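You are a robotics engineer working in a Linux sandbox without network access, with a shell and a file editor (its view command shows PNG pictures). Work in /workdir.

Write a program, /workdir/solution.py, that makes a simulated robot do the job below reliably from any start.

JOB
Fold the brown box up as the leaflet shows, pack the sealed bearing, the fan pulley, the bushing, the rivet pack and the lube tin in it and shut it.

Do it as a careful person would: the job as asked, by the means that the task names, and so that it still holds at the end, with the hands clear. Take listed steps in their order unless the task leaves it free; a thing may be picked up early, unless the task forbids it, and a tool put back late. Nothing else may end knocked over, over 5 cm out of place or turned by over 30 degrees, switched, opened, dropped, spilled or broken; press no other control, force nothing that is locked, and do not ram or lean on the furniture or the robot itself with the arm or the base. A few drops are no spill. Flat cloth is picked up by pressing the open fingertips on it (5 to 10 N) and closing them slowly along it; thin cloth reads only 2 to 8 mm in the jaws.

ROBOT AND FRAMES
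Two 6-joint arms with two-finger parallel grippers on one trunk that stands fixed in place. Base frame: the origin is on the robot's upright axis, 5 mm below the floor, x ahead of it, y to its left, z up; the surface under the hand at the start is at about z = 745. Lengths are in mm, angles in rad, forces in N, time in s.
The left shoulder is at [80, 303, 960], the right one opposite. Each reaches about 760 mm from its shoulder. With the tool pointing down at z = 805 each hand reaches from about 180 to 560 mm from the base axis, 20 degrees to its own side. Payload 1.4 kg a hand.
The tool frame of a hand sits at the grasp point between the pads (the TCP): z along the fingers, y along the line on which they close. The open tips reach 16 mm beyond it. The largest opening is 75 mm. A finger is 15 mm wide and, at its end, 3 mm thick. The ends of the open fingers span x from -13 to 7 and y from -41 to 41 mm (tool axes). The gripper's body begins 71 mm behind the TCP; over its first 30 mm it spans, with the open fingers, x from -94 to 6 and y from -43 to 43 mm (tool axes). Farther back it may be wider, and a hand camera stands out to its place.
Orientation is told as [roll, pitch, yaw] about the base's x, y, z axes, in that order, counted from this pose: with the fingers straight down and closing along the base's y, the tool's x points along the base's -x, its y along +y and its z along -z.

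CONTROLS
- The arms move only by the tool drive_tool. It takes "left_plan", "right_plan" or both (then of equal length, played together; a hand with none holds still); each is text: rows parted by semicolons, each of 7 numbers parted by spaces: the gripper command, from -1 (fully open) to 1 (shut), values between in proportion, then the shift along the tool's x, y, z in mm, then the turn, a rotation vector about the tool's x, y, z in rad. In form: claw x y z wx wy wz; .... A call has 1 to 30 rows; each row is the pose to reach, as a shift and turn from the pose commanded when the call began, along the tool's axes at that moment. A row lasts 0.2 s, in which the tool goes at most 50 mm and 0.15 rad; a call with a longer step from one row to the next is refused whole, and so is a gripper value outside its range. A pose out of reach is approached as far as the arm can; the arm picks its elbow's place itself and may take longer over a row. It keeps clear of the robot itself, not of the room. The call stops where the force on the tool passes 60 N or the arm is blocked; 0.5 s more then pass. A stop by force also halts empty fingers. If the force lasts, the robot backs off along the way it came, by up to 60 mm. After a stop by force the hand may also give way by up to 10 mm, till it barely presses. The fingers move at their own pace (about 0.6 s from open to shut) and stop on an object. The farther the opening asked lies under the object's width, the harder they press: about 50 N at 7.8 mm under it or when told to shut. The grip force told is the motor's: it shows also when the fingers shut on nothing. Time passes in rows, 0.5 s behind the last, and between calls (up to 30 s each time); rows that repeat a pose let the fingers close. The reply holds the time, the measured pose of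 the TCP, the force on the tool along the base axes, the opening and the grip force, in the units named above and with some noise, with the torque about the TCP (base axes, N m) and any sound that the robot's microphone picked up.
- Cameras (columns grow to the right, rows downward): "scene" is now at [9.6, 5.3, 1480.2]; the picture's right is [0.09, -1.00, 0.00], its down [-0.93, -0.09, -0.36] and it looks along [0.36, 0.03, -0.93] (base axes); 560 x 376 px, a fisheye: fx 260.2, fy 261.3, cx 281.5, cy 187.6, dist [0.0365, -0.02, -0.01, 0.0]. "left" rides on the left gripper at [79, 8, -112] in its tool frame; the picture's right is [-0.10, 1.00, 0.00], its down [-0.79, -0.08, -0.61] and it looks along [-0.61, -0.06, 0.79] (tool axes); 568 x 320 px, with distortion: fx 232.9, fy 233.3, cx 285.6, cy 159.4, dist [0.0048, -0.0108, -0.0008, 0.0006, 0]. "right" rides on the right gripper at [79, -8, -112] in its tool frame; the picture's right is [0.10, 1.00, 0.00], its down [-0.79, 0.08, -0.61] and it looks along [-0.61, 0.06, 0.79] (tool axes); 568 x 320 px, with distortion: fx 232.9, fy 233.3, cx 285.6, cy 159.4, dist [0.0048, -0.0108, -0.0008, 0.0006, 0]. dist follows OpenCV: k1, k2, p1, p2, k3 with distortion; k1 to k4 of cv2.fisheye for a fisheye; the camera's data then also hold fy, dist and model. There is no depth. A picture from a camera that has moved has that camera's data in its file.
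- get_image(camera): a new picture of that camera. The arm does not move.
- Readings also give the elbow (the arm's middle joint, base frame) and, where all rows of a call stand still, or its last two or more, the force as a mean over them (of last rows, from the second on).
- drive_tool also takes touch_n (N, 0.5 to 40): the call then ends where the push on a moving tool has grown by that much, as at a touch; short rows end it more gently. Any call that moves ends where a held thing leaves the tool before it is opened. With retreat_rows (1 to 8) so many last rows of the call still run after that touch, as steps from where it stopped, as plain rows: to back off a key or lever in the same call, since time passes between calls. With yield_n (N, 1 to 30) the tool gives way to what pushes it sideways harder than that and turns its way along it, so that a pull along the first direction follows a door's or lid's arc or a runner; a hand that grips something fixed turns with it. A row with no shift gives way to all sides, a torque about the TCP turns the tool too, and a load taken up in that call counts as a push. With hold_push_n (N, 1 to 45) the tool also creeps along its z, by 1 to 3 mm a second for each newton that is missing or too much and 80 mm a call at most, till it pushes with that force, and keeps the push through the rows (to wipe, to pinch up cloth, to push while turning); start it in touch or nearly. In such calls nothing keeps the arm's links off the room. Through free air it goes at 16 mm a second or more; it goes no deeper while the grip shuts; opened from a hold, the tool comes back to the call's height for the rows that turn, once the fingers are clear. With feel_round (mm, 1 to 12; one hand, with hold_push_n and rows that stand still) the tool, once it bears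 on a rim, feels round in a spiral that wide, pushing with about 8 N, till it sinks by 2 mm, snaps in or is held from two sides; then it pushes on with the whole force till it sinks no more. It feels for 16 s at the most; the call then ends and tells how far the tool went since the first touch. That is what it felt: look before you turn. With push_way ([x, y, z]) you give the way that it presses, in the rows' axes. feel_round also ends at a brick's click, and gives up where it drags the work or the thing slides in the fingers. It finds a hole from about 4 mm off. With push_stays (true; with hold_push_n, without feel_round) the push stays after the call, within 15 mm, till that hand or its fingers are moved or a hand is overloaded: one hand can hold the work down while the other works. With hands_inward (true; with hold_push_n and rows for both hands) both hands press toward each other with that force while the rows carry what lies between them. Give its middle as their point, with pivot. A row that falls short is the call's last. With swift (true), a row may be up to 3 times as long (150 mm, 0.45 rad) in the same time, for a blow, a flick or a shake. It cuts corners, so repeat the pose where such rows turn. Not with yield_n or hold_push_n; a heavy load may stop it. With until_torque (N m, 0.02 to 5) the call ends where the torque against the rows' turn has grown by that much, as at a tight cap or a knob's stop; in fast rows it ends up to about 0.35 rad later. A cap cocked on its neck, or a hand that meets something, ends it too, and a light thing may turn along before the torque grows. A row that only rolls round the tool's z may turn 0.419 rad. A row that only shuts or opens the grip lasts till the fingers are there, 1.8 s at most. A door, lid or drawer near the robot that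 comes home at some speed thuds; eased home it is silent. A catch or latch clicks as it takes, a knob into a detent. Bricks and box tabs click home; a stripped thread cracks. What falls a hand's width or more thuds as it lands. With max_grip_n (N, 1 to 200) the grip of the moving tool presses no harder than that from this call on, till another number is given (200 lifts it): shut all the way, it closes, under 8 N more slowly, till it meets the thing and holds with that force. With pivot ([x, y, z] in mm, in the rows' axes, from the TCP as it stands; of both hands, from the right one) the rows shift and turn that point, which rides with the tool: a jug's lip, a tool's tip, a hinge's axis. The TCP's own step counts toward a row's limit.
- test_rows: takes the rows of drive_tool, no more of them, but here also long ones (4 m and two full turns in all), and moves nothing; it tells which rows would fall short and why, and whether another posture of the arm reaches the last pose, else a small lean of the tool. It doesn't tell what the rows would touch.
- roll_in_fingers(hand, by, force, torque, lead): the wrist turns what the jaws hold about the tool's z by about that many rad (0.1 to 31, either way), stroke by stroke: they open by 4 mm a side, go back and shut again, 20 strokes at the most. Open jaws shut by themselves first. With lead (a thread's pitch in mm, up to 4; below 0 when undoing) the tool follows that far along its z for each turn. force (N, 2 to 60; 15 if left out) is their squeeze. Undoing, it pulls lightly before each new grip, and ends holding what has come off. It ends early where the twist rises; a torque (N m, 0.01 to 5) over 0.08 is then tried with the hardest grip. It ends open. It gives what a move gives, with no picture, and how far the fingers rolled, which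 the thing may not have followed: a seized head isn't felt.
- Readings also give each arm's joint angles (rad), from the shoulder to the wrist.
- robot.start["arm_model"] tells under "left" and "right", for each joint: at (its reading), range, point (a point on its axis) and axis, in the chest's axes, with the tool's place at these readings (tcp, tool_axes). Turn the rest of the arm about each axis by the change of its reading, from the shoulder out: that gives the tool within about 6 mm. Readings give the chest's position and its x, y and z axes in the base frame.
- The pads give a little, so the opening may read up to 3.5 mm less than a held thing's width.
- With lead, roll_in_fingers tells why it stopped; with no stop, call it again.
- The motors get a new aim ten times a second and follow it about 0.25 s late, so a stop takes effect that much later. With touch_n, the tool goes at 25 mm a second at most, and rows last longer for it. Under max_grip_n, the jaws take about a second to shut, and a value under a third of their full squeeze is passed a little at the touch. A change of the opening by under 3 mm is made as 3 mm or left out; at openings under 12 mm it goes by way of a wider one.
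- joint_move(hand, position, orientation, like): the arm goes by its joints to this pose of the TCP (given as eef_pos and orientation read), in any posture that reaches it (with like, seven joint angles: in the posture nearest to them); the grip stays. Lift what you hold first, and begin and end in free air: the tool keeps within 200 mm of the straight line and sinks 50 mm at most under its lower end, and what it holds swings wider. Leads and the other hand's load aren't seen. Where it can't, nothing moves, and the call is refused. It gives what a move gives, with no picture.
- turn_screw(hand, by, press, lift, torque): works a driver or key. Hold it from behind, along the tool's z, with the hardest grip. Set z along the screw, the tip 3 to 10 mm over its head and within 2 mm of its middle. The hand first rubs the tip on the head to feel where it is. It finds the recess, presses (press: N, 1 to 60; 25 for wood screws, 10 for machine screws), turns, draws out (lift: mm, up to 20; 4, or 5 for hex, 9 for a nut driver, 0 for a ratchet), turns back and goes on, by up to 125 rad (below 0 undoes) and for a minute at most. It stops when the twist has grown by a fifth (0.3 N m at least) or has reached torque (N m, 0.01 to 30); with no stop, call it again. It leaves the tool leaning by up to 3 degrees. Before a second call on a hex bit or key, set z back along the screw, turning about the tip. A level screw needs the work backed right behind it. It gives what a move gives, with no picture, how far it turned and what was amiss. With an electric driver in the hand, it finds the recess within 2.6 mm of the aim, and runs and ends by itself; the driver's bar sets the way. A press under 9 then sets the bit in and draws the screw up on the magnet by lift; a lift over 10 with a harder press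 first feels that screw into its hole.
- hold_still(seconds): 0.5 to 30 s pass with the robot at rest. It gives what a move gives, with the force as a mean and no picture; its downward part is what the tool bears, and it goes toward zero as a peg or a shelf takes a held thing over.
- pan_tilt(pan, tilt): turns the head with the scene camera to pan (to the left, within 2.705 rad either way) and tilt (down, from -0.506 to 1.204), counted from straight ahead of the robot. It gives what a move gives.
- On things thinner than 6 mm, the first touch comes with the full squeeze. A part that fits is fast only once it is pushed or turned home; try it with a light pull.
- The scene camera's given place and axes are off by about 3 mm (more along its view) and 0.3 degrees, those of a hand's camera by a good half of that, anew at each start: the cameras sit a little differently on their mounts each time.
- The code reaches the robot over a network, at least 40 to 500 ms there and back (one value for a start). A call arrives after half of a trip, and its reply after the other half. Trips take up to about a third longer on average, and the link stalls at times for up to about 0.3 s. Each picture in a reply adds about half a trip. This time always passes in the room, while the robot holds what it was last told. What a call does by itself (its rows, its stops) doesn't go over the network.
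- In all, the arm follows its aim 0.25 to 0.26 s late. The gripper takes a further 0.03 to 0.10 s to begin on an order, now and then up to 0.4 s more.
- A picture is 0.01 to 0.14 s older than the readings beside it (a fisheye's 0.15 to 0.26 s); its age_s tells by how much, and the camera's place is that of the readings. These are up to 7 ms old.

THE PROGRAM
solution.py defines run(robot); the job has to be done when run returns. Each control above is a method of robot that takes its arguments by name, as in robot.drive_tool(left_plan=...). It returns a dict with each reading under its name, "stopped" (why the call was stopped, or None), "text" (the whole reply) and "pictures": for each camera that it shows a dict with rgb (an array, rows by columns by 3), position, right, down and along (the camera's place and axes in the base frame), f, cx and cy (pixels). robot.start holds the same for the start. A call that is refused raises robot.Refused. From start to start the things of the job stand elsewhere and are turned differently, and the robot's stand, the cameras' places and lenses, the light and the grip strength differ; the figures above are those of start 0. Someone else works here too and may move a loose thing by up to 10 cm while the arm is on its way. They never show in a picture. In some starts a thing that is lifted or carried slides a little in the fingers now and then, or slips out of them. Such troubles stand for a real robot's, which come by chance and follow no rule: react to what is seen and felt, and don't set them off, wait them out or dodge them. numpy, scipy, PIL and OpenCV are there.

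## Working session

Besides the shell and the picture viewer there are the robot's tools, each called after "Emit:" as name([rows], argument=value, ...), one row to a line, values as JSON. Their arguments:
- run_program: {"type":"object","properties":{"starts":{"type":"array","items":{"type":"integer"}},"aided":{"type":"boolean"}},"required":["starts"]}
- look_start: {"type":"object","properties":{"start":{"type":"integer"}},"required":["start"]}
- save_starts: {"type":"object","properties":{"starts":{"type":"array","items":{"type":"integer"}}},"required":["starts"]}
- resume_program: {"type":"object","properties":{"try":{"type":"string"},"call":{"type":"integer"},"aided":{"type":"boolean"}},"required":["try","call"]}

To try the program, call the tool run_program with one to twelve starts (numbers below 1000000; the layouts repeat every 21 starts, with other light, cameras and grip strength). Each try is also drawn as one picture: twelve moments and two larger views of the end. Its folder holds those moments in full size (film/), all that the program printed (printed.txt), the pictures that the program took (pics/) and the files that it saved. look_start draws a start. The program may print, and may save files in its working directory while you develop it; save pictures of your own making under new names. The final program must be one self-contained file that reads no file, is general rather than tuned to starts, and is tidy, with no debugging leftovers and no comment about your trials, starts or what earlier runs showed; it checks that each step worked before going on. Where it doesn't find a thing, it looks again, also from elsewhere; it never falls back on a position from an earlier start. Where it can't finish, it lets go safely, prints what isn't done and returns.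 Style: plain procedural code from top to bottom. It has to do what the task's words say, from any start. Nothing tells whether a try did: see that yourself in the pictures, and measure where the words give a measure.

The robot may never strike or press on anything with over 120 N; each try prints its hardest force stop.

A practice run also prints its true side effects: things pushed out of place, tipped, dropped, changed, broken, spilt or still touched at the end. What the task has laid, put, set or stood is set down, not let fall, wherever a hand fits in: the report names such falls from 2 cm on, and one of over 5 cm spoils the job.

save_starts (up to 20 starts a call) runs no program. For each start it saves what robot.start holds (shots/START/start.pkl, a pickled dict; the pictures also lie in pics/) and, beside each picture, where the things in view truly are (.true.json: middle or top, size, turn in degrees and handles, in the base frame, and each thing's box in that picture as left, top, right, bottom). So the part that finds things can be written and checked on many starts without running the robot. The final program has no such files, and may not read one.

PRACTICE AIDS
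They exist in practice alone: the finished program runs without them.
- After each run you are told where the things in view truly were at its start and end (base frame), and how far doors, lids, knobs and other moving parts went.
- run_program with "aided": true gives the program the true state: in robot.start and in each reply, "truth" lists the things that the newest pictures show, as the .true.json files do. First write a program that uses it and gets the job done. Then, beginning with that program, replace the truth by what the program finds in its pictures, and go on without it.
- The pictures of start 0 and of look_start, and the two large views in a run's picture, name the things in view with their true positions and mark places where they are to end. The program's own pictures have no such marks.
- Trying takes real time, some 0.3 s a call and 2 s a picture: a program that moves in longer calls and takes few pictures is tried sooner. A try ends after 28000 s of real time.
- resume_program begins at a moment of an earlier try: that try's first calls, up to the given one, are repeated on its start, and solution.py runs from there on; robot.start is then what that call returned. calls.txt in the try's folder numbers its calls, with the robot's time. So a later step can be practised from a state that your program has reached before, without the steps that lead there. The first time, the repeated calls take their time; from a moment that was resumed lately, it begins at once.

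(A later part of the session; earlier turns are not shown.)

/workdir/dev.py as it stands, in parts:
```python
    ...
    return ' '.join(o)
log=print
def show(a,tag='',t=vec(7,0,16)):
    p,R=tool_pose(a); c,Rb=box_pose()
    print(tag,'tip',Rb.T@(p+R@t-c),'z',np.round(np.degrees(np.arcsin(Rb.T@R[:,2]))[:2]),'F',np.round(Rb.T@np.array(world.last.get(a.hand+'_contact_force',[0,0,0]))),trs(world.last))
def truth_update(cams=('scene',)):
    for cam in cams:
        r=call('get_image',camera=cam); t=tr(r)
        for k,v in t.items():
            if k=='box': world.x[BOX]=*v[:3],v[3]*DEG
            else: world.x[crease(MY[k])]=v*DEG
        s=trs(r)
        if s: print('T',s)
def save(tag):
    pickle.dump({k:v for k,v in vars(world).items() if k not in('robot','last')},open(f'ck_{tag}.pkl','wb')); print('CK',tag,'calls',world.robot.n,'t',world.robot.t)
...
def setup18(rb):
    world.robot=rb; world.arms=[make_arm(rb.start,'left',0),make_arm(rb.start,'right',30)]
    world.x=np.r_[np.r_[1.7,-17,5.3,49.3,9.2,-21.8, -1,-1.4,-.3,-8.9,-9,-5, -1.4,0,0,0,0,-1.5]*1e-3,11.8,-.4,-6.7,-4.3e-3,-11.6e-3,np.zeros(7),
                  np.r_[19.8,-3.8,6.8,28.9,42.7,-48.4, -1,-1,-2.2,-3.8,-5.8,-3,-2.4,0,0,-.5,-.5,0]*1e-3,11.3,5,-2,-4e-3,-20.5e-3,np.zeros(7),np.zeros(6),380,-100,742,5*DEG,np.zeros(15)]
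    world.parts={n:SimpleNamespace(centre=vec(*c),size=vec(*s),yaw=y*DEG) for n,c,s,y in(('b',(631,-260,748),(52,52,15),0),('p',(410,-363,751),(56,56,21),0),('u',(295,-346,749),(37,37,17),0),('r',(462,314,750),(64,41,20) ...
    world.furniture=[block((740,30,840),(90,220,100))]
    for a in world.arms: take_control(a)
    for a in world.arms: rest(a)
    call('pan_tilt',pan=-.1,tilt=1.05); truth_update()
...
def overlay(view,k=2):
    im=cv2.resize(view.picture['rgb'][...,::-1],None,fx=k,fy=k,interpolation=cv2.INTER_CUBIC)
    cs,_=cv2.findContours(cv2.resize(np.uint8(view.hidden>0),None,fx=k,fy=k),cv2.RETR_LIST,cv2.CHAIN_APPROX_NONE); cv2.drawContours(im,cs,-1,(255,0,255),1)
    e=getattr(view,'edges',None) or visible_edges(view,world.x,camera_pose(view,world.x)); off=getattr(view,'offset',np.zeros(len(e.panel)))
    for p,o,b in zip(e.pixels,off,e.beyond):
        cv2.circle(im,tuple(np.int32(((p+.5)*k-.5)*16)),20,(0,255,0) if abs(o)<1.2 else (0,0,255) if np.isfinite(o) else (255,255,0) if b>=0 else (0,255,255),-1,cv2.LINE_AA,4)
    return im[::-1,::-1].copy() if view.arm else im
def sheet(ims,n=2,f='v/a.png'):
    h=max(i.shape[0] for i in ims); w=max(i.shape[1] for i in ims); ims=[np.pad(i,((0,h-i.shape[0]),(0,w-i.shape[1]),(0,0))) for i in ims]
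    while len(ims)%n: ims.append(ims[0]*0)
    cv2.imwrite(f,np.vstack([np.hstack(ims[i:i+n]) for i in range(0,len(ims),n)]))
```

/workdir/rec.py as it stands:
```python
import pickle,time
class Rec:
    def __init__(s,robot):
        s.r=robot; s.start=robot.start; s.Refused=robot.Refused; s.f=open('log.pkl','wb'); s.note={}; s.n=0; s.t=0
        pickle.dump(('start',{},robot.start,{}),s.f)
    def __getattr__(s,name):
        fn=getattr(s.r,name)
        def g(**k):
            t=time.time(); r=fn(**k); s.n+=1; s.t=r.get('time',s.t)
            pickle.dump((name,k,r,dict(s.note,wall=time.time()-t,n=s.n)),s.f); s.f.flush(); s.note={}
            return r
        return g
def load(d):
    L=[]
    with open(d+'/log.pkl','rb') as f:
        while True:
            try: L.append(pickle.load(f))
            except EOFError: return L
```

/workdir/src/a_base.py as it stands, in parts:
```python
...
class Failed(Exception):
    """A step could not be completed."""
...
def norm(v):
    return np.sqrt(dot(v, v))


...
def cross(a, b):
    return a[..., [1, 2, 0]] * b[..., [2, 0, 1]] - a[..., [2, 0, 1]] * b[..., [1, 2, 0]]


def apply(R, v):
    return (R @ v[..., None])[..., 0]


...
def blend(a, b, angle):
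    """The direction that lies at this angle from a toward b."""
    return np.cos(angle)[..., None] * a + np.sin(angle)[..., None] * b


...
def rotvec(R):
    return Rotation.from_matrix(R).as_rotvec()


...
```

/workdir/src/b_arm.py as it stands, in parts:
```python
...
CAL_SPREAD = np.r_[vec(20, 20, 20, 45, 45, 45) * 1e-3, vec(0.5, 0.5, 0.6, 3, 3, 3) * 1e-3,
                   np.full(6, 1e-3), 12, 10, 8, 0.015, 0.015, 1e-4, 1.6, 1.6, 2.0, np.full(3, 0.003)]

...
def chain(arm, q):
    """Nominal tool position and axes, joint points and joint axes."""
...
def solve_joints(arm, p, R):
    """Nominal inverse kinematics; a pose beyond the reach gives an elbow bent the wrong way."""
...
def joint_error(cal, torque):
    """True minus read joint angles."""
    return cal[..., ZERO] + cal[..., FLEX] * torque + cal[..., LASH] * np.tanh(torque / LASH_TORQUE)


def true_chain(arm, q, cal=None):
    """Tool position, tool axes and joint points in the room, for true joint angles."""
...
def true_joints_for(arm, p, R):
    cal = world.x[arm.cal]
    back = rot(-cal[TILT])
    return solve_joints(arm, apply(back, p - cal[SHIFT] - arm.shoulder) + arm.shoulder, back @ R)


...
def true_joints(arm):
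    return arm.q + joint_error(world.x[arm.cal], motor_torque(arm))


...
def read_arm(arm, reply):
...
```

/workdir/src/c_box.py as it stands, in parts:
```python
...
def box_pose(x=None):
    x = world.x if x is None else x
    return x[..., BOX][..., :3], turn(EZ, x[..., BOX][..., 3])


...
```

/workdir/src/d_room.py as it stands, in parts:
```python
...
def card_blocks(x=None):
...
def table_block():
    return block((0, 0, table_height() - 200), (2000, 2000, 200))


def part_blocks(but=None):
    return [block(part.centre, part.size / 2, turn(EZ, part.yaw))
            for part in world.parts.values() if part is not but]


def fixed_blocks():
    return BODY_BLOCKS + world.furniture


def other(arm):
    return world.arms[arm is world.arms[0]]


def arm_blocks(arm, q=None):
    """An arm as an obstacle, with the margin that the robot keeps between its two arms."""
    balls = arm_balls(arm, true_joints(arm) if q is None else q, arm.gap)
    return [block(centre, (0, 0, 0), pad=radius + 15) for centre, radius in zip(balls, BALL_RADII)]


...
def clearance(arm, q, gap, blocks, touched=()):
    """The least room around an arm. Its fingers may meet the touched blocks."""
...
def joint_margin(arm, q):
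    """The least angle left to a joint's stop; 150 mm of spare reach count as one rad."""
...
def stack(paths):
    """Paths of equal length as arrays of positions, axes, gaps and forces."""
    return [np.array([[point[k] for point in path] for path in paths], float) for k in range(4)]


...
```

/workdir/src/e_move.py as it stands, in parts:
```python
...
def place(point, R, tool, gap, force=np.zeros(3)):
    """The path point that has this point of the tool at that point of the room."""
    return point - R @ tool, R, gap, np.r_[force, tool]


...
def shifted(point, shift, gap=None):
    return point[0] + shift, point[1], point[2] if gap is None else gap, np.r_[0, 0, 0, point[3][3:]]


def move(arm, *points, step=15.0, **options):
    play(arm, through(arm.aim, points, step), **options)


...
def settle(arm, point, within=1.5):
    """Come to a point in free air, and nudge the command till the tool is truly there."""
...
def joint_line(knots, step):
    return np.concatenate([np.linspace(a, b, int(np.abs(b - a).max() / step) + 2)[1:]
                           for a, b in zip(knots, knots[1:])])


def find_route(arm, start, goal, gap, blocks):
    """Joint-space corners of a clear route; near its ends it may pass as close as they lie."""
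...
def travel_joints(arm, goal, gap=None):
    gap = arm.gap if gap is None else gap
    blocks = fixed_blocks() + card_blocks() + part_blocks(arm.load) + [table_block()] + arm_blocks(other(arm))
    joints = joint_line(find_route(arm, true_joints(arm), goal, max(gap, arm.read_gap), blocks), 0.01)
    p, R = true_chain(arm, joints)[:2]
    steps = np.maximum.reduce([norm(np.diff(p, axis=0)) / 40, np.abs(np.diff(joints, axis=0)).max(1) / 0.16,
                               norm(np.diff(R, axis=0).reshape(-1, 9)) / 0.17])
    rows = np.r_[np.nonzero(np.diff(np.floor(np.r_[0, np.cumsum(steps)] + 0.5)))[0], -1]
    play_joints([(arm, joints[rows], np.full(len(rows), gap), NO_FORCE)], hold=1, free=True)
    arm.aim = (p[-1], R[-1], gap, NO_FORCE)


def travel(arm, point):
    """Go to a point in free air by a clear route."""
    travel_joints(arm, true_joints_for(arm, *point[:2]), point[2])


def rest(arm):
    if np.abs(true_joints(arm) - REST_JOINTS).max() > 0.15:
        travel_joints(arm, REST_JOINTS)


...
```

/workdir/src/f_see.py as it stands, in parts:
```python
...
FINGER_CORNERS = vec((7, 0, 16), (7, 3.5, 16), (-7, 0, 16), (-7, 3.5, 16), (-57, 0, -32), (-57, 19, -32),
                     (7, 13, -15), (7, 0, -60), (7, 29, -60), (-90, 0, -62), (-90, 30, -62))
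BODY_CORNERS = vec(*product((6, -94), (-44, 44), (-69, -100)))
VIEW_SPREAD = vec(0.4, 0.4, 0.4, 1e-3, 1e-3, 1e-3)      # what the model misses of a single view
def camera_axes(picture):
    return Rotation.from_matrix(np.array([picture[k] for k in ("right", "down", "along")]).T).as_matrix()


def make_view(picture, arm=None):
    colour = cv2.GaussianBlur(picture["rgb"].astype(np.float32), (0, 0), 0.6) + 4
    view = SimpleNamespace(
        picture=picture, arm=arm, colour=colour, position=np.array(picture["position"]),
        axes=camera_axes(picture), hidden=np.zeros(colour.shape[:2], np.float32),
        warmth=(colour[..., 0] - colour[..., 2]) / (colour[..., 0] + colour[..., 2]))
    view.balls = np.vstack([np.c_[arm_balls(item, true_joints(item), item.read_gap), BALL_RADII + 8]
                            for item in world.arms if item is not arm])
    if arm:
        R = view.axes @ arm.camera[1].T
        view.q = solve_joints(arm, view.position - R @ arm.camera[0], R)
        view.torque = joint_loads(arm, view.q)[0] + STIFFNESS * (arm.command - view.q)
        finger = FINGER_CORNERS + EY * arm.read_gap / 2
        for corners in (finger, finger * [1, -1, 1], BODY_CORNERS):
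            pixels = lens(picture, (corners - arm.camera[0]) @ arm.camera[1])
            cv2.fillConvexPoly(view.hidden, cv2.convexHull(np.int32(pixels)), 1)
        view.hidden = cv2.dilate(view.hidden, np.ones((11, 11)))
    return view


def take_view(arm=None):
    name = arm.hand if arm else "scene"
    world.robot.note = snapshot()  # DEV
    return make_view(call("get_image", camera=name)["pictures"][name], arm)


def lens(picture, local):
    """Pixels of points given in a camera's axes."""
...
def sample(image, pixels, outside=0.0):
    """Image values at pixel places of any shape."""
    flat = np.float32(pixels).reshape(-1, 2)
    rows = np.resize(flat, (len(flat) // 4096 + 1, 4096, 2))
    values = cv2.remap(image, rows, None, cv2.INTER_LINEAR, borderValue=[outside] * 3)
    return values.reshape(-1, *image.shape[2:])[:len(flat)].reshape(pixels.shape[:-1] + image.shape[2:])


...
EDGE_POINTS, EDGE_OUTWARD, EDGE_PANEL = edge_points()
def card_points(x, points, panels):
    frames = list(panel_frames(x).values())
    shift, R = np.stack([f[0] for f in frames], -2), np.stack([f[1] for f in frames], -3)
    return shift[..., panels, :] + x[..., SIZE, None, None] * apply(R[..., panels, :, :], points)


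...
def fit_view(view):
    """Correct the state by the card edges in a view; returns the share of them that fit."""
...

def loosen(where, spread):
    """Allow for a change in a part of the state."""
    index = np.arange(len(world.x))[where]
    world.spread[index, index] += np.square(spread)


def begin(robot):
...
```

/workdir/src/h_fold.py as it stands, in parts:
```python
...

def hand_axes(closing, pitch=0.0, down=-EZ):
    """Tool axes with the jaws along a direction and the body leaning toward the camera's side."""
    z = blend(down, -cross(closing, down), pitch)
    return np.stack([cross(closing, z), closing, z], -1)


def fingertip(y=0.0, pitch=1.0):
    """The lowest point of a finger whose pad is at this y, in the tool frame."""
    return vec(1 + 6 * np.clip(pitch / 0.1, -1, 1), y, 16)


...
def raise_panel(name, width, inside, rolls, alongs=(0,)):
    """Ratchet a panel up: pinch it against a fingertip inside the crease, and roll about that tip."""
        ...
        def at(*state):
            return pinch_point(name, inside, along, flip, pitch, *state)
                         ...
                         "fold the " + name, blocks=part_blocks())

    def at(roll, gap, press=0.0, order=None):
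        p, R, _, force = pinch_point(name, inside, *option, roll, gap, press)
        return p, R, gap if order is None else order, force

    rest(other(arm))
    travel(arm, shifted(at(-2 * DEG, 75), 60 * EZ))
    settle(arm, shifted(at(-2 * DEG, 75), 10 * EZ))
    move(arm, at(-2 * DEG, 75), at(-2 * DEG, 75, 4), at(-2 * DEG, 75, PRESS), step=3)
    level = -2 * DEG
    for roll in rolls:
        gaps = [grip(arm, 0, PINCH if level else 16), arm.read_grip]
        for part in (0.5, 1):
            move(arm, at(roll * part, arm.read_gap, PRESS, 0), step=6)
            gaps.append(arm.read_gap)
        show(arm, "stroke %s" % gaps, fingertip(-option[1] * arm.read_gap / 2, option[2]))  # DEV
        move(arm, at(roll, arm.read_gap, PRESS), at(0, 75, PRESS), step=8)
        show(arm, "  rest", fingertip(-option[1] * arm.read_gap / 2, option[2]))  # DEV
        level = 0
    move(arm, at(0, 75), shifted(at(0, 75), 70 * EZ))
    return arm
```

View /workdir/v/a.png

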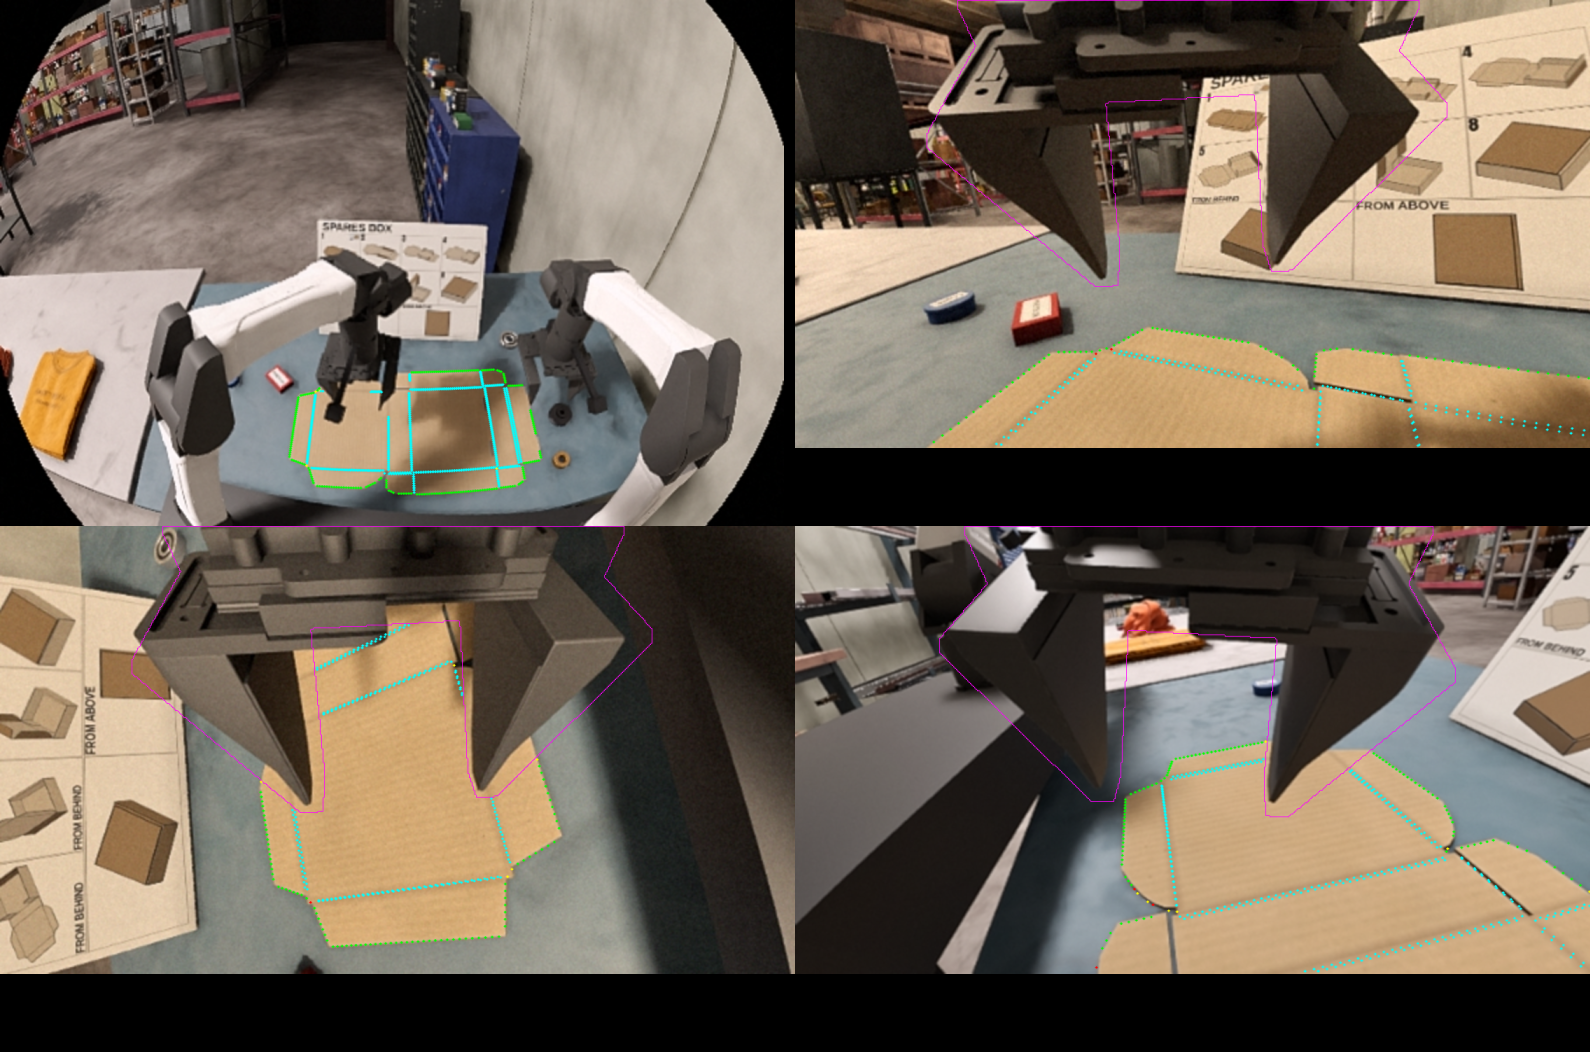

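```bash
cd /workdir && cat > t3.py <<'E'
from dev import *
import rec,time
def views006():
    L=rec.load('runs/006_start18'); begin(SimpleNamespace(start=L[0][2])); world.x[BOX]=383,-97,744,6*DEG
    C={};V={'left':[],'right':[]}
    for i,(n,kw,r,note) in enumerate(L):
        for a in world.arms:
            h=a.hand
            if 'left_eef_pos' in r: read_arm(a,r)
            if n=='joint_move' and kw['hand']==h: C[h]=(vec(*kw['position']),Rotation.from_euler('xyz',kw['orientation']).as_matrix()@TOOL_DOWN)
            elif h+'_plan' in kw:
                u=vec(*kw[h+'_plan'].split(';')[-1].split()); p,R=C.get(h,(a.read_p,a.read_R)); C[h]=(p+R@u[1:4],R@rot(u[4:]))
            if h in C: a.command=solve_joints(a,*C[h])
            if n=='get_image' and kw['camera']==h: v=make_view(r['pictures'][h],a); v.i=i; v.lead=a.command-v.q; V[h].append(v)
    return V
def tipof(v):
    cal=world.x[v.arm.cal]; p,R,_=true_chain(v.arm,v.q+joint_error(cal,v.torque)); c,Rb=box_pose(); return Rb.T@(p-c)
if __name__=='__main__':
    V=views006(); P0=world.spread.copy(); ims=[]
    for ps in range(3):
        world.spread=P0.copy()
        for l,r in zip(V['left'][:10],V['right'][:10]): fit_view(l); fit_view(r)
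        print(world.x[SIZE],tipof(V['left'][20]),tipof(V['right'][20]))
    x,P=world.x.copy(),world.spread.copy()
    for h in V:
        E=[]
        for v in V[h]:
            world.x=x.copy(); world.spread=P.copy(); loosen(world.arms[h=='right'].cal,CAL_SPREAD*np.r_[np.ones(24)*.3,np.zeros(6)]); a=tipof(v); s=fit_view(v); E.append(tipof(v)-a)
            if s<.7 or norm(E[-1])>2.5: print(v.i,round(s,2),round(getattr(v,'rms',9),2),E[-1],v.lead*1e3)
            if v.i in(122,141,163,178): ims.append(overlay(v,1))
        print(h,np.mean(E[10:],0),np.std(E[10:],0))
    sheet(ims)
E
python3 t3.py
cat > t4.py <<'E'
from dev import *
rows=[]
for i in (0,1,2,3,4,5,6,7,8,9):
    s=pickle.load(open(f'shots/{i}/start.pkl','rb')); begin(SimpleNamespace(start=s)); col=[]
    for a in world.arms:
        pic=s['pictures'][a.hand]; print(i,a.camera[0],rotvec(a.camera[1])*1e3,pic['f'],pic['cx'],pic['cy'],end=' | ')
        for sg in(1,-1):
            uv=lens(pic,(vec((7,sg*37.5,16),(-5,sg*37.5,16),(7,sg*40.5,16),(-5,sg*40.5,16))-a.camera[0])@a.camera[1]); c=uv[0]
            im=cv2.resize(cv2.getRectSubPix(pic['rgb'],(31,31),tuple(c))[...,::-1],None,fx=5,fy=5,interpolation=cv2.INTER_CUBIC)
            for u in uv: cv2.circle(im,tuple(np.int32((u-c)*5+77)),1,(0,0,255),-1)
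            col.append(im[::-1,::-1])
    print(); rows.append(np.vstack(col))
cv2.imwrite('v/b.png',np.hstack(rows))
E
python3 t4.py | head -5
```

```text
1.006998493653244 [-47.   11.2 190.7] [-29.9  92.1  94.1]
1.007958261448703 [-46.7  11.9 191.4] [-30.   92.   94.1]
1.008419273107721 [-46.2  12.1 191.5] [-29.9  92.   94.1]
138 0.88 0.22 [-3.3 -6.  -5. ] [ 144.7  194.5 -233.3  126.3  102.2 -115.1]
141 0.96 0.2 [-7.6 -2.5 -5.3] [ 146.   134.2 -180.2  119.4   34.3 -108. ]
144 0.92 0.32 [-5.  -2.7 -4.3] [ 165.5  138.5 -300.2  239.5  137.9   -7.6]
147 0.94 0.36 [-8.1 -0.1 -4.9] [ 136.5  110.7 -185.9  186.    70.8 -114.8]
150 0.48 0.31 [-5.3 -4.8 -3.3] [ 194.   128.2 -339.8  223.3  129.     2.5]
154 0.94 0.17 [-8.3 -5.6 -1.1] [ 173.7  102.6 -224.5  157.2  105.  -110.9]
157 0.93 0.16 [-7.5 -4.4 -2.6] [ 177.9  106.  -252.9  234.5  117.2  -87.6]
160 0.92 0.21 [-5.5 -4.9 -4.7] [ 165.   205.8 -286.4  170.8  121.2 -110.6]
163 0.87 0.15 [-6.4  1.3 -3.3] [ 128.3   80.9 -160.2  188.6   13.7 -146.9]
166 0.91 0.13 [-6.9 -2.8 -5.7] [ 155.6  214.6 -220.2  139.1   62.7 -104. ]
169 0.9 0.27 [-7.2  0.  -4.9] [ 138.2  175.9 -245.4  232.9  125.8  -49. ]
172 0.97 0.2 [-1.8 -1.5 -2. ] [ 155.   119.5 -212.3  144.5  160.4  -62. ]
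175 0.9 0.18 [-5.4 -4.7 -1.9] [ 168.5   71.3 -235.1  184.1  106.   -82.6]
178 0.61 0.18 [-3.8 -4.  -3.5] [ 168.7  192.5 -279.6  148.3  134.3 -112.9]
181 0.91 0.17 [-2.4 -4.  -3.2] [ 166.4  124.3 -206.4  146.2   95.   -99.6]
184 0.78 0.16 [-4.2 -2.3 -1.1] [ 124.9   73.2  -60.2   11.6   36.5 -163. ]
187 0.96 0.17 [-6.6 -4.3 -3.5] [ 179.6  144.5 -245.4  211.4   87.8  -89.4]
193 0.93 0.15 [-7.4 -4.1 -7.1] [ 159.2  214.4 -304.5  180.3   70.7  -88.5]
196 0.91 0.13 [-9.7 -1.3 -5.5] [ 176.9  230.4 -435.2  344.2  115.2  -99.9]
199 0.86 0.2 [-5.5 -3.5 -4.3] [ 182.3  144.9 -270.5  194.7  136.4  -95.5]
202 0.88 0.19 [-3.6 -4.2 -4. ] [ 165.7  137.8 -249.3  193.8  161.6  -21.1]
206 0.81 0.19 [-5.6 -1.9 -4.4] [ 138.7  114.3 -138.6   92.7   61.8 -117.4]
210 0.81 0.17 [-7.  -4.1 -3.1] [ 137.9  126.6 -177.3  158.3    0.9 -161.6]
213 0.88 0.11 [-6.  -2.  -4.4] [ 145.6  111.3 -223.3  248.    63.  -136.8]
left [-5.5 -2.9 -3.6] [2.2 1.9 1.7]
296 0.84 0.14 [-3.1 -0.6  1.4] [ -3.9 -11.2  15.2 -30.4 -15.1  17.3]
right [-0.1 -0.5  0.4] [1.  0.7 0.8]
0 [  78.8    9.5 -111.2] [-497.1 -545.5 1603.2] 232.9 285.6 159.4 | 0 [  78.4   -7.7 -113.6] [-534.8 -482.6 1417.5] 232.9 285.6 159.4 | 
1 [  78.8    9.4 -111.1] [-494.2 -547.6 1601.5] 232.9 285.6 159.4 | 1 [  78.2   -8.5 -113.5] [-532.2 -483.1 1414.6] 232.9 285.6 159.4 | 
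2 [  79.2    9.8 -111.2] [-498.1 -546.7 1600.4] 232.9 285.6 159.4 | 2 [  78.4   -7.6 -113.5] [-535.3 -483.4 1415.8] 232.9 285.6 159.4 | 
3 [  79.1    9.5 -111.4] [-496.9 -549.3 1600.6] 232.9 285.6 159.4 | 3 [  78.2   -8.1 -113.7] [-532.8 -483.8 1415. ] 232.9 285.6 159.4 | 
4 [  79.1    9.2 -111.5] [-497.3 -547.5 1602.2] 232.9 285.6 159.4 | 4 [  78.    -7.7 -113.5] [-531.6 -484.8 1415.1] 232.9 285.6 159.4 | 
```

View /workdir/v/a.png

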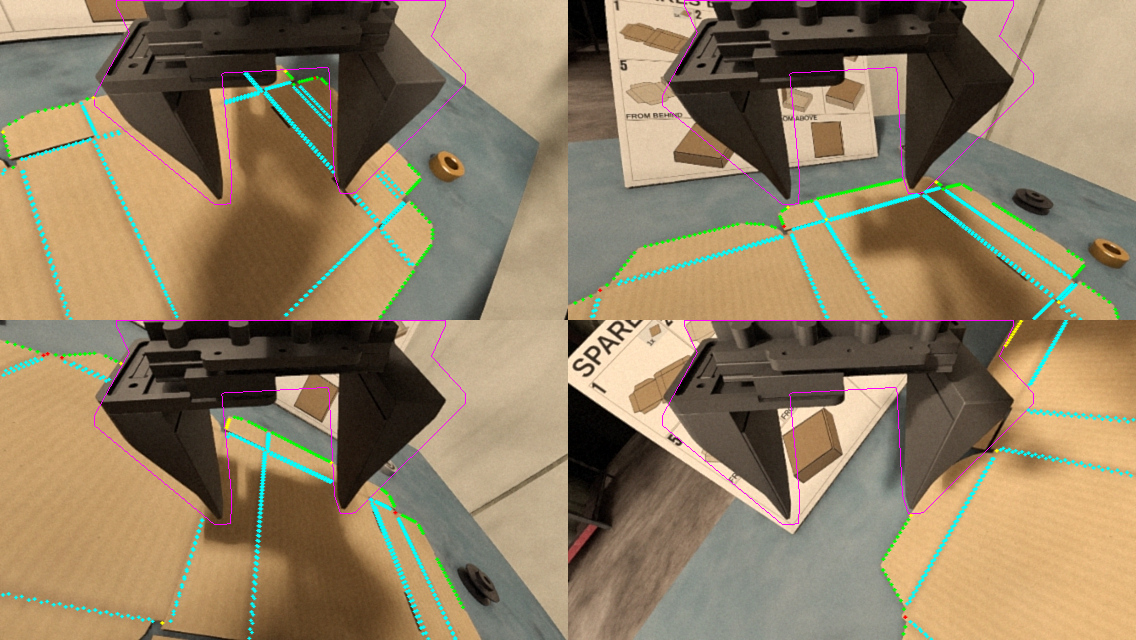

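View /workdir/v/b.png

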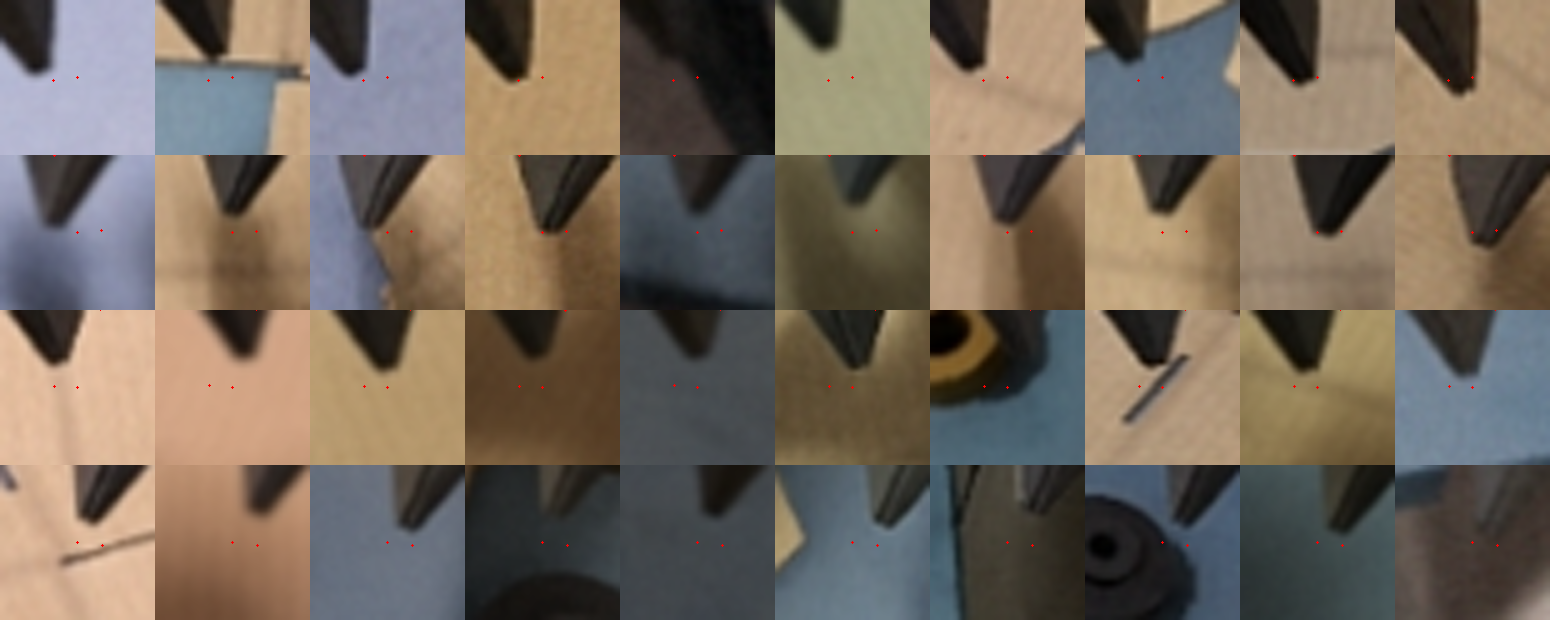

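```bash
cd /workdir && cat > t5.py <<'E'
from dev import *
import rec
np.set_printoptions(precision=2)
L=rec.load('runs/006_start18'); begin(SimpleNamespace(start=L[0][2]))
for a in world.arms:
    h=a.hand; A=[];b=[];Q=[];rv=[];K=[];kb=[]
    for i,(n,kw,r,note) in enumerate(L):
        if 'left_eef_pos' in r:
            read_arm(a,r); q=np.array(r[h+'_joint angles'])[JOINTS]; Q.append(a.q-q)
            if h+'_plan' in kw: K.append(np.c_[a.read_R,np.eye(3)]); kb.append(a.read_p-chain(a,q)[0])
        if n=='get_image' and kw['camera']==h:
            pic=r['pictures'][h]; A.append(np.c_[a.read_R,np.eye(3)]); b.append(pic['position']-a.read_p); rv.append(rotvec(a.read_R.T@camera_axes(pic)))
    x,res=np.linalg.lstsq(np.vstack(A),np.concatenate(b),rcond=None)[:2]; print(h,x,np.sqrt(res/len(b)/3),a.camera[0],np.mean(rv,0)*1e3,np.std(rv,0)*1e3,rotvec(a.camera[1])*1e3)
    print(np.mean(Q,0)*1e3,np.std(Q,0)*1e3,np.linalg.lstsq(np.vstack(K),np.concatenate(kb),rcond=None)[0])
print({k:v for k,v in pic.items() if k!='rgb'})
E
python3 t5.py
```

```text
left [  79.03    9.4  -111.53    0.1     0.02   -0.12] [0.15] [  79.19    9.32 -111.34] [-496.63 -547.01 1602.4 ] [0.91 0.8  0.59] [-497.58 -546.14 1602.13]
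[ 0.36  0.45 -0.27  0.48 -0.29 -0.31] [0.77 0.83 1.17 1.16 0.94 0.82] [ 0.08  0.1  -0.04  0.02 -0.1  -0.09]
right [  78.11   -7.9  -113.54    0.07   -0.05   -0.04] [0.16] [  78.22   -7.85 -113.22] [-533.99 -484.12 1416.23] [0.88 0.84 0.72] [-533.84 -484.61 1416.72]
[-0.53  0.74  0.07 -0.2  -0.16 -0.54] [0.52 0.72 1.04 0.87 0.53 0.63] [-0.03 -0.07  0.1  -0.04 -0.01  0.06]
{'position': array([ 307.5, -257.9,  943. ]), 'right': array([-0.96, -0.27, -0.1 ]), 'down': array([-0.21,  0.42,  0.88]), 'along': array([-0.19,  0.86, -0.46]), 'f': 232.9, 'cx': 285.6, 'cy': 159.4, 'fy': 233.3, 'dist': array([ 0.  , -0.01, -0.  ,  0.  ,  0.  ]), 'model': 'radial', 'age_s': 0.054}
```

```bash
cd /workdir && python3 - <<'E'
s=open('src/f_see.py').read()
s=s.replace('''def loosen(''','''def find_fingertips(views):
    """How many pixels off their expected places the fingertips are in these views, and how surely."""
    view, arm = views[0], views[0].arm
    image = np.mean([np.log(item.colour.sum(-1)) for item in views], 0)
    found = []
    for side in (1, -1):
        corners = (TIP_CORNERS + EY * view.gap / 2) * [1, side, 1]
        pixels = lens(view.picture, (corners - arm.camera[0]) @ arm.camera[1])
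        shape = np.ones((96, 96), np.float32)
        cv2.fillConvexPoly(shape, cv2.convexHull(np.int32(64 * (pixels - pixels[0]) + 760)), 0, shift=4)
        grid = np.stack(np.meshgrid(*[(np.arange(176) - 87.5) / 4] * 2), -1)
        match = cv2.matchTemplate(sample(image, pixels[0] + grid),
                                  cv2.GaussianBlur(shape, (0, 0), 4)[12:-12, 12:-12], cv2.TM_CCOEFF_NORMED)
        _, quality, _, best = cv2.minMaxLoc(match)
        found.append((corners[0], pixels[0] + (np.array(best) - 52) / 4, quality))
    return found


def fit_fingertips(views):
    """Correct a hand camera's mount by where it sees its own fingertips."""
    arm, picture = views[0].arm, views[0].picture
    for corner, pixel, quality in find_fingertips(views):
        if quality > 0.8:
            error = (world.x + np.vstack([0 * world.x, 1e-5 * np.eye(len(world.x))]))[:, arm.cal][:, MOUNT]
            local = apply(rot(-error[:, 3:]), (corner - arm.camera[0]) @ arm.camera[1] - error[:, :3])
            expected = lens(picture, local)
            correct((expected[1:] - expected[0]).T / 1e-5, pixel - expected[0], 0.5)


def correct(slope, surprise, noise):
    """One Kalman step."""
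    gain = world.spread @ slope.T @ np.linalg.inv(slope @ world.spread @ slope.T + noise ** 2 * np.eye(len(slope)))
    world.x = world.x + gain @ surprise
    world.spread = world.spread - gain @ slope @ world.spread


def loosen(''')
s=s.replace('''BODY_CORNERS =''','''TIP_CORNERS = vec((5.5, 0, 16), (5.5, 2.4, 16), (-5, 0, 16), (6.5, 0, -4), (6.5, 7.5, -4), (-25, 0, -4))
BODY_CORNERS =''')
s=s.replace('''        finger = FINGER_CORNERS + EY * arm.read_gap / 2
''','''        view.gap = arm.read_gap
        finger = FINGER_CORNERS + EY * view.gap / 2
''')
open('src/f_see.py','w').write(s)
E
cat > t4.py <<'E'
from t3 import *
import os
np.set_printoptions(precision=2)
O={}
for i in sorted(map(int,os.listdir('shots'))):
    s=pickle.load(open(f'shots/{i}/start.pkl','rb')); begin(SimpleNamespace(start=s))
    for a in world.arms:
        v=make_view(s['pictures'][a.hand],a)
        Rn=Rotation.from_matrix(vec((-.1*a.side,1,0),(-.79,-.08*a.side,-.61),(-.61,-.06*a.side,.79)).T).as_matrix()
        for c,px,q in find_fingertips([v]):
            if q>.9: O.setdefault((a.hand,np.sign(c[1])),[]).append(np.r_[px-lens(v.picture,(c-a.camera[0])@a.camera[1]),px-lens(v.picture,(c-vec(79,8*a.side,-112))@Rn),q])
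for k,o in O.items(): print(k,len(o),np.mean(o,0),np.std(o,0))
V=views006(); P0=world.spread.copy(); V['left']=V['left'][:10]
for n in(10,40):
  for ps in range(2):
    world.spread=P0.copy()
    for h in V:
        fit_fingertips(V[h][:n])
        for v in V[h][:n]: fit_view(v)
    print(world.x[SIZE],np.sqrt(world.spread[SIZE,SIZE]),tipof(V['left'][5]),tipof(V['right'][20]),[world.x[a.cal][MOUNT][:3] for a in world.arms],[round(f[2],2) for f in find_fingertips(V['right'][:n])])
E
python3 t4.py
```

```text
('left', np.float64(1.0)) 29 [ 3.1  -0.11  0.72  0.43  0.98] [1.86 2.18 1.81 2.11 0.01]
('right', np.float64(1.0)) 27 [ 0.06  3.1  -0.11  0.36  0.98] [1.96 1.73 1.86 1.75 0.02]
('right', np.float64(-1.0)) 25 [-2.52  2.4  -2.21 -0.07  0.96] [2.48 3.31 2.46 3.42 0.02]
('left', np.float64(-1.0)) 13 [ 1.54 -0.23 -1.26 -0.03  0.94] [2.14 2.16 2.07 2.19 0.03]
1.0054892393697714 0.0024743853467365452 [-54.68   9.56 103.23] [-30.24  91.83  95.5 ] [array([-1.95,  1.58,  0.08]), array([-1.51, -1.95,  1.9 ])] [0.99, 0.98]
1.0051502624112794 0.002438823234147813 [-54.86   9.04 102.86] [-30.18  91.58  95.48] [array([-2.17,  1.63,  0.09]), array([-1.41, -2.14,  2.1 ])] [0.99, 0.98]
1.0036342089607373 0.0014623142173016551 [-54.84   8.71 102.37] [-30.19  91.64  95.03] [array([-2.29,  1.56,  0.19]), array([-1.58, -1.95,  1.9 ])] [0.99, 0.98]
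1.0034807410461855 0.001470251800591038 [-54.9    8.69 102.21] [-30.17  91.65  94.98] [array([-2.37,  1.5 ,  0.18]), array([-1.58, -1.92,  1.97])] [0.99, 0.98]
```

```bash
cd /workdir && python3 - <<'E'
s=open('src/f_see.py').read()
s=s.replace('TIP_CORNERS = vec((5.5, 0, 16), (5.5, 2.4, 16), (-5, 0, 16), (6.5, 0, -4), (6.5, 7.5, -4), (-25, 0, -4))','TIP_CORNERS = vec((5.4, 0.6, 16), (5.4, 3, 16), (-5, 0.6, 16), (6.5, 0.6, -4), (6.5, 8, -4), (-25, 0.6, -4))')
open('src/f_see.py','w').write(s)
s=open('src/b_arm.py').read()
s=s.replace('1.6, 1.6, 2.0, np.full(3, 0.003)','1.8, 1.8, 2.0, np.full(3, 0.004)')
open('src/b_arm.py','w').write(s)
E
cat > src/g_look.py <<'E'
# ---------------------------------------------------------------- looking

def hand_axes(closing, pitch=0.0, down=-EZ):
    """Tool axes with the jaws along a direction and the body leaning toward the camera's side."""
    z = blend(down, -cross(closing, down), pitch)
    return np.stack([cross(closing, z), closing + 0 * z, z], -1)


def everything_but(arm):
    return fixed_blocks() + card_blocks() + part_blocks(arm.load) + [table_block()] + arm_blocks(other(arm))


def viewpoints(arm, targets, low, high, room):
    """Postures in free air near some points, with the share of these that the hand camera sees."""
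    random = np.random.default_rng(1)
    count = 1500
    p = random.choice(targets, count) + random.uniform([-90, -90, low], [90, 90, high], (count, 3))
    R = rot(random.uniform(-0.6, 0.6, (count, 3)) * [1, 1, 0]) \
        @ hand_axes(blend(EY, -EX, random.uniform(-2.2, 2.2, count)), np.full(count, 0.25))
    q = true_joints_for(arm, p, R)
    good = np.nonzero(joint_margin(arm, q) > 0.15)[0]
    good = good[clearance(arm, q[good], 75.0, everything_but(arm)) > room]
    local = ((targets - p[good, None]) @ R[good] - arm.camera[0]) @ arm.camera[1]
    blank = world.open_view[arm.hand]
    seen = (sample(blank.hidden, lens(blank.picture, local), 1) == 0) & (local[..., 2] > 0.5 * norm(local))
    return q[good], seen.mean(1)


def calibrate(arm, count=8):
    """Find an arm's errors from views of the flat blank in postures as unlike as can be."""
    rim = (np.abs(EDGE_POINTS[:, 0]) > 130) | (np.abs(EDGE_POINTS[:, 1] - 80) > 270)
    targets = card_points(world.x, EDGE_POINTS[rim][::4], EDGE_PANEL[rim][::4])
    views, visited = [], []
    while len(views) < count:
        if len(visited) > 2 * count:
            raise Failed("the %s camera does not show the blank" % arm.hand)
        q, seen = viewpoints(arm, targets, 50, 170, 35 if len(views) > 1 else 75)
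        if not len(q):
            break
        novelty = np.min([norm((q - before) * [2, 2, 1.5, 1, 1, 0.6]) for before in visited] or [1], 0)
        visited.append(q[np.argmax(novelty * np.minimum(seen, 0.4 if len(views) > 1 else 1))])
        travel_joints(arm, visited[-1], 75.0)
        view = take_view(arm)
        if fit_view(view):
            views.append(view)
    rest(arm)
    return views


def calibrate_arms():
    before = world.spread.copy()
    scene = take_view()
    fit_view(scene)
    taken = [calibrate(arm) for arm in world.arms]
    world.spread = before
    fit_view(scene)
    for views in filter(None, taken):
        fit_fingertips(views)
        log("cal", [round(fit_view(view), 2) for view in views])  # DEV


def box_may_have_moved(distance=6.0):
    loosen(BOX, vec(distance, distance, 0, distance / 150))


def glance(arm=None):
    before = world.x.copy()  # DEV
    view = take_view(arm)
    share = fit_view(view)
    log("glance", arm and arm.hand, round(share, 2), (world.x - before)[BOX] * [1, 1, 1, 57.3])  # DEV
    return share


E
python3 - <<'E'
s=open('/workdir/src/h_fold.py').read()
a=s.index('def hand_axes'); b=s.index('def fingertip'); s=s[:a]+s[b:]
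s=s.replace('''    settle(arm, shifted(at(-2 * DEG, 75), 10 * EZ))
''','''    box_may_have_moved()
    glance(arm)
    settle(arm, shifted(at(-2 * DEG, 75), 6 * EZ))
    show(arm, "hover", fingertip(-option[1] * arm.read_gap / 2, option[2]))  # DEV
''').replace('''    level = -2 * DEG
''','''    level = -2 * DEG
    show(arm, "down", fingertip(-option[1] * arm.read_gap / 2, option[2]))  # DEV
    take_view(arm)  # DEV
''')
open('/workdir/src/h_fold.py','w').write(s)
s=open('/workdir/src/e_move.py').read()
s=s.replace('''    blocks = fixed_blocks() + card_blocks() + part_blocks(arm.load) + [table_block()] + arm_blocks(other(arm))
    joints = joint_line(find_route(arm, true_joints(arm), goal, max(gap, arm.read_gap), blocks), 0.01)''','''    route = find_route(arm, true_joints(arm), goal, max(gap, arm.read_gap), everything_but(arm))
    joints = joint_line(route, 0.01)''')
open('/workdir/src/e_move.py','w').write(s)
s=open('/workdir/dev.py').read()
a=s.index('    world.robot=rb; world.arms=[make_arm'); b=s.index('    world.parts={n:')
s=s[:a]+"    begin(rb); world.x[BOX]=380,-100,742,5*DEG\n"+s[b:]
s=s.replace("def truth_update(cams=('scene',)):","def truth_update(cams=('scene',),box=False):").replace("if k=='box': world.x[BOX]=*v[:3],v[3]*DEG\n            else:","if k!='box':")
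s=s.replace("log=print","log=lambda *a:print(*[np.array(v) if isinstance(v,list) and v and isinstance(v[0],np.floating) else v for v in a])")
open('/workdir/dev.py','w').write(s)
E
cat >> src/f_see.py <<'E'
E
python3 - <<'E'
s=open('/workdir/src/f_see.py').read().rstrip()+'''
    world.open_view = {arm.hand: make_view(robot.start["pictures"][arm.hand], arm) for arm in world.arms}


'''
open('/workdir/src/f_see.py','w').write(s)
E
cat > exp.py <<'E'
from dev import *
def run(rb):
    setup18(rb); L,R=world.arms
    calibrate_arms(); print(world.x[BOX],world.x[SIZE]*1000); save('cal')
    A=hand_axes(blend(EX,EY,20*DEG),35*DEG); t=fingertip(); B=box_point
    travel(L,place(B(0,40,60),A,t,75))
    move(L,place(B(0,40,8),A,t,75)); move(L,place(B(0,40,1.5),A,t,75),place(B(0,40,1.5),A,t,75,-6*EZ),place(B(45,25,1.5),A,t,75,-6*EZ+2*EX),step=4); show(L,'drag')
    move(L,place(B(45,25,60),A,t,75)); rest(L); world.x[BOX][:3]=B(45,-15,0); box_may_have_moved(); glance(); save('dragged')
    for n in('right side','left side'):
        a=raise_panel(n,48,21,[32*DEG,30*DEG,27*DEG,27*DEG],(-40,0,40)); truth_update((a.hand,'scene'))
    save('sides')
E
```

```text
(no output)
```

Emit:
run_program(starts=[18], aided=true)

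```text
start 18: the program ran to its end; ended at 128 s after 58 calls; force stops 0; side effects: none; picture: runs/015_start18/film.png
truly, at the start (base frame, mm): brown box middle [380.0, -100.0, 742.0], turned 5.0 degrees; sealed bearing middle [631.0, -260.0, 748.0], turned 115.0 degrees; brown box inside top [380.0, -98.0, 743.0], turned 5.0 degrees; fan pulley middle [410.0, -363.0, 751.0], turned 34.0 degrees; bushing middle [295.0, -346.0, 749.0], turned -121.0 degrees; rivet pack middle [462.0, 314.0, 750.0], turned -128.0 degrees; lube tin middle [443.0, 445.0, 750.0], turned -180.0 degrees; brown box wall top middle [393.0, -243.0, 742.0], turned to -0.0 degrees (shut 90.0, open 0.0); brown box inner wall middle [395.0, -270.0, 742.0], turned to 0.0 degrees (shut 90.0, open 0.0); brown box lid middle [361.0, 125.0, 742.0], turned to 0.0 degrees (shut 90.0, open 0.0); brown box front wall middle [390.0, -216.0, 742.0], turned to -0.0 degrees (shut 90.0, open 0.0); brown box back wall middle [371.0, 15.0, 742.0], turned to -0.0 degrees (shut 90.0, open 0.0); brown box left lid wing middle [246.0, 119.0, 742.0], turned to 0.0 degrees (shut 90.0, open 0.0); brown box left front ear middle [265.0, -228.0, 742.0], turned to -0.0 degrees (shut 90.0, open 0.0); brown box left back ear middle [246.0, 4.0, 742.0], turned to 0.0 degrees (shut 90.0, open 0.0); brown box lid flap middle [352.0, 231.0, 742.0], turned to 0.0 degrees (shut 90.0, open 0.0)
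truly, at the end (base frame, mm): brown box middle [408.0, -117.0, 742.0], turned 3.0 degrees; brown box inside top [408.0, -115.0, 743.0], turned 3.0 degrees; fan pulley middle [410.0, -363.0, 751.0], turned 34.0 degrees; bushing middle [295.0, -346.0, 749.0], turned -121.0 degrees; rivet pack middle [462.0, 314.0, 750.0], turned -128.0 degrees; lube tin middle [443.0, 445.0, 750.0], turned -180.0 degrees; brown box right side middle [533.0, -110.0, 748.0], turned to 15.7 degrees (shut 90.0, open 0.0); brown box right front ear middle [539.0, -227.0, 748.0], turned to 0.0 degrees (shut 90.0, open 0.0); brown box right back ear middle [526.0, 5.0, 748.0], turned to 0.1 degrees (shut 90.0, open 0.0); brown box front wall middle [415.0, -232.0, 742.0], turned to 0.2 degrees (shut 90.0, open 0.0); brown box back wall middle [402.0, -1.0, 742.0], turned to -0.0 degrees (shut 90.0, open 0.0); brown box wall top middle [416.0, -260.0, 742.0], turned to -0.0 degrees (shut 90.0, open 0.0); brown box inner wall middle [418.0, -286.0, 742.0], turned to -0.0 degrees (shut 90.0, open 0.0); brown box right lid wing middle [511.0, 119.0, 742.0], turned to 0.0 degrees (shut 90.0, open 0.0); brown box left side middle [283.0, -124.0, 742.0], turned to 0.0 degrees (shut 90.0, open 0.0); leaflet middle [719.0, 39.0, 873.0], turned -89.0 degrees
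truly, parts that move: brown box wall top turns from 90 (shut) to 0 (open) degrees: -0 at the start, -0 to -0 on the way, -0 at the end; brown box inner wall turns from 90 (shut) to 0 (open) degrees: 0 at the start, 0 to 0 on the way, -0 at the end; brown box lid turns from 90 (shut) to 0 (open) degrees: 0 at the start, 0 to 0 on the way, 0 at the end; brown box front wall turns from 90 (shut) to 0 (open) degrees: -0 at the start, -0 to 0.2 on the way, 0.2 at the end; brown box back wall turns from 90 (shut) to 0 (open) degrees: -0 at the start, -0 to -0 on the way, -0 at the end; brown box left lid wing turns from 90 (shut) to 0 (open) degrees: 0 at the start, 0 to 0 on the way, 0 at the end; brown box left front ear turns from 90 (shut) to 0 (open) degrees: -0 at the start, -0 to -0 on the way, 0 at the end; brown box left back ear turns from 90 (shut) to 0 (open) degrees: 0 at the start, 0 to 0 on the way, 0 at the end
T box=(380,-100,742,5,0)
cal [0.8 1.  0.8 0.8 0.9 0.7 0.7 0.7]
cal [0.9 0.8 0.9 1.  0.9 0.9 0.7 0.9]
[378.3 -97.3 746.5   0.1] 999.9981631196554
CK cal calls 41 t 85.9
drag tip [45.6 23.3  0.9] z [  8. -34.] F [-4.  3.  6.] box=(429,-112,742,5,0)
glance None 0.98 [ 3.   1.7 -0.   0.4]
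CK dragged calls 47 t 103.1
choose fold the right side right [0.0, -1.0, 0.7] 0.75
glance right 0.77 [ 0.7 -0.  -0.  -0.4]
hover tip [80.7 -0.2 10.4] z [-2. 40.] F [ 4. -0. -2.] box=(429,-109,742,5,0)
down tip [78.2  0.6 -5.3] z [-2. 40.] F [ 2. -1. 33.] box=(429,-108,742,5,0)
CUT stopped in row 4 (right hand): the arm was blocked (hand on something outside); the commanded pose is now the measured one []
EXC Failed('a move was cut short') ['run:10', 'raise_panel:48', 'move:124', 'play:89', 'play_joints:71', 'send_rows:52']
```

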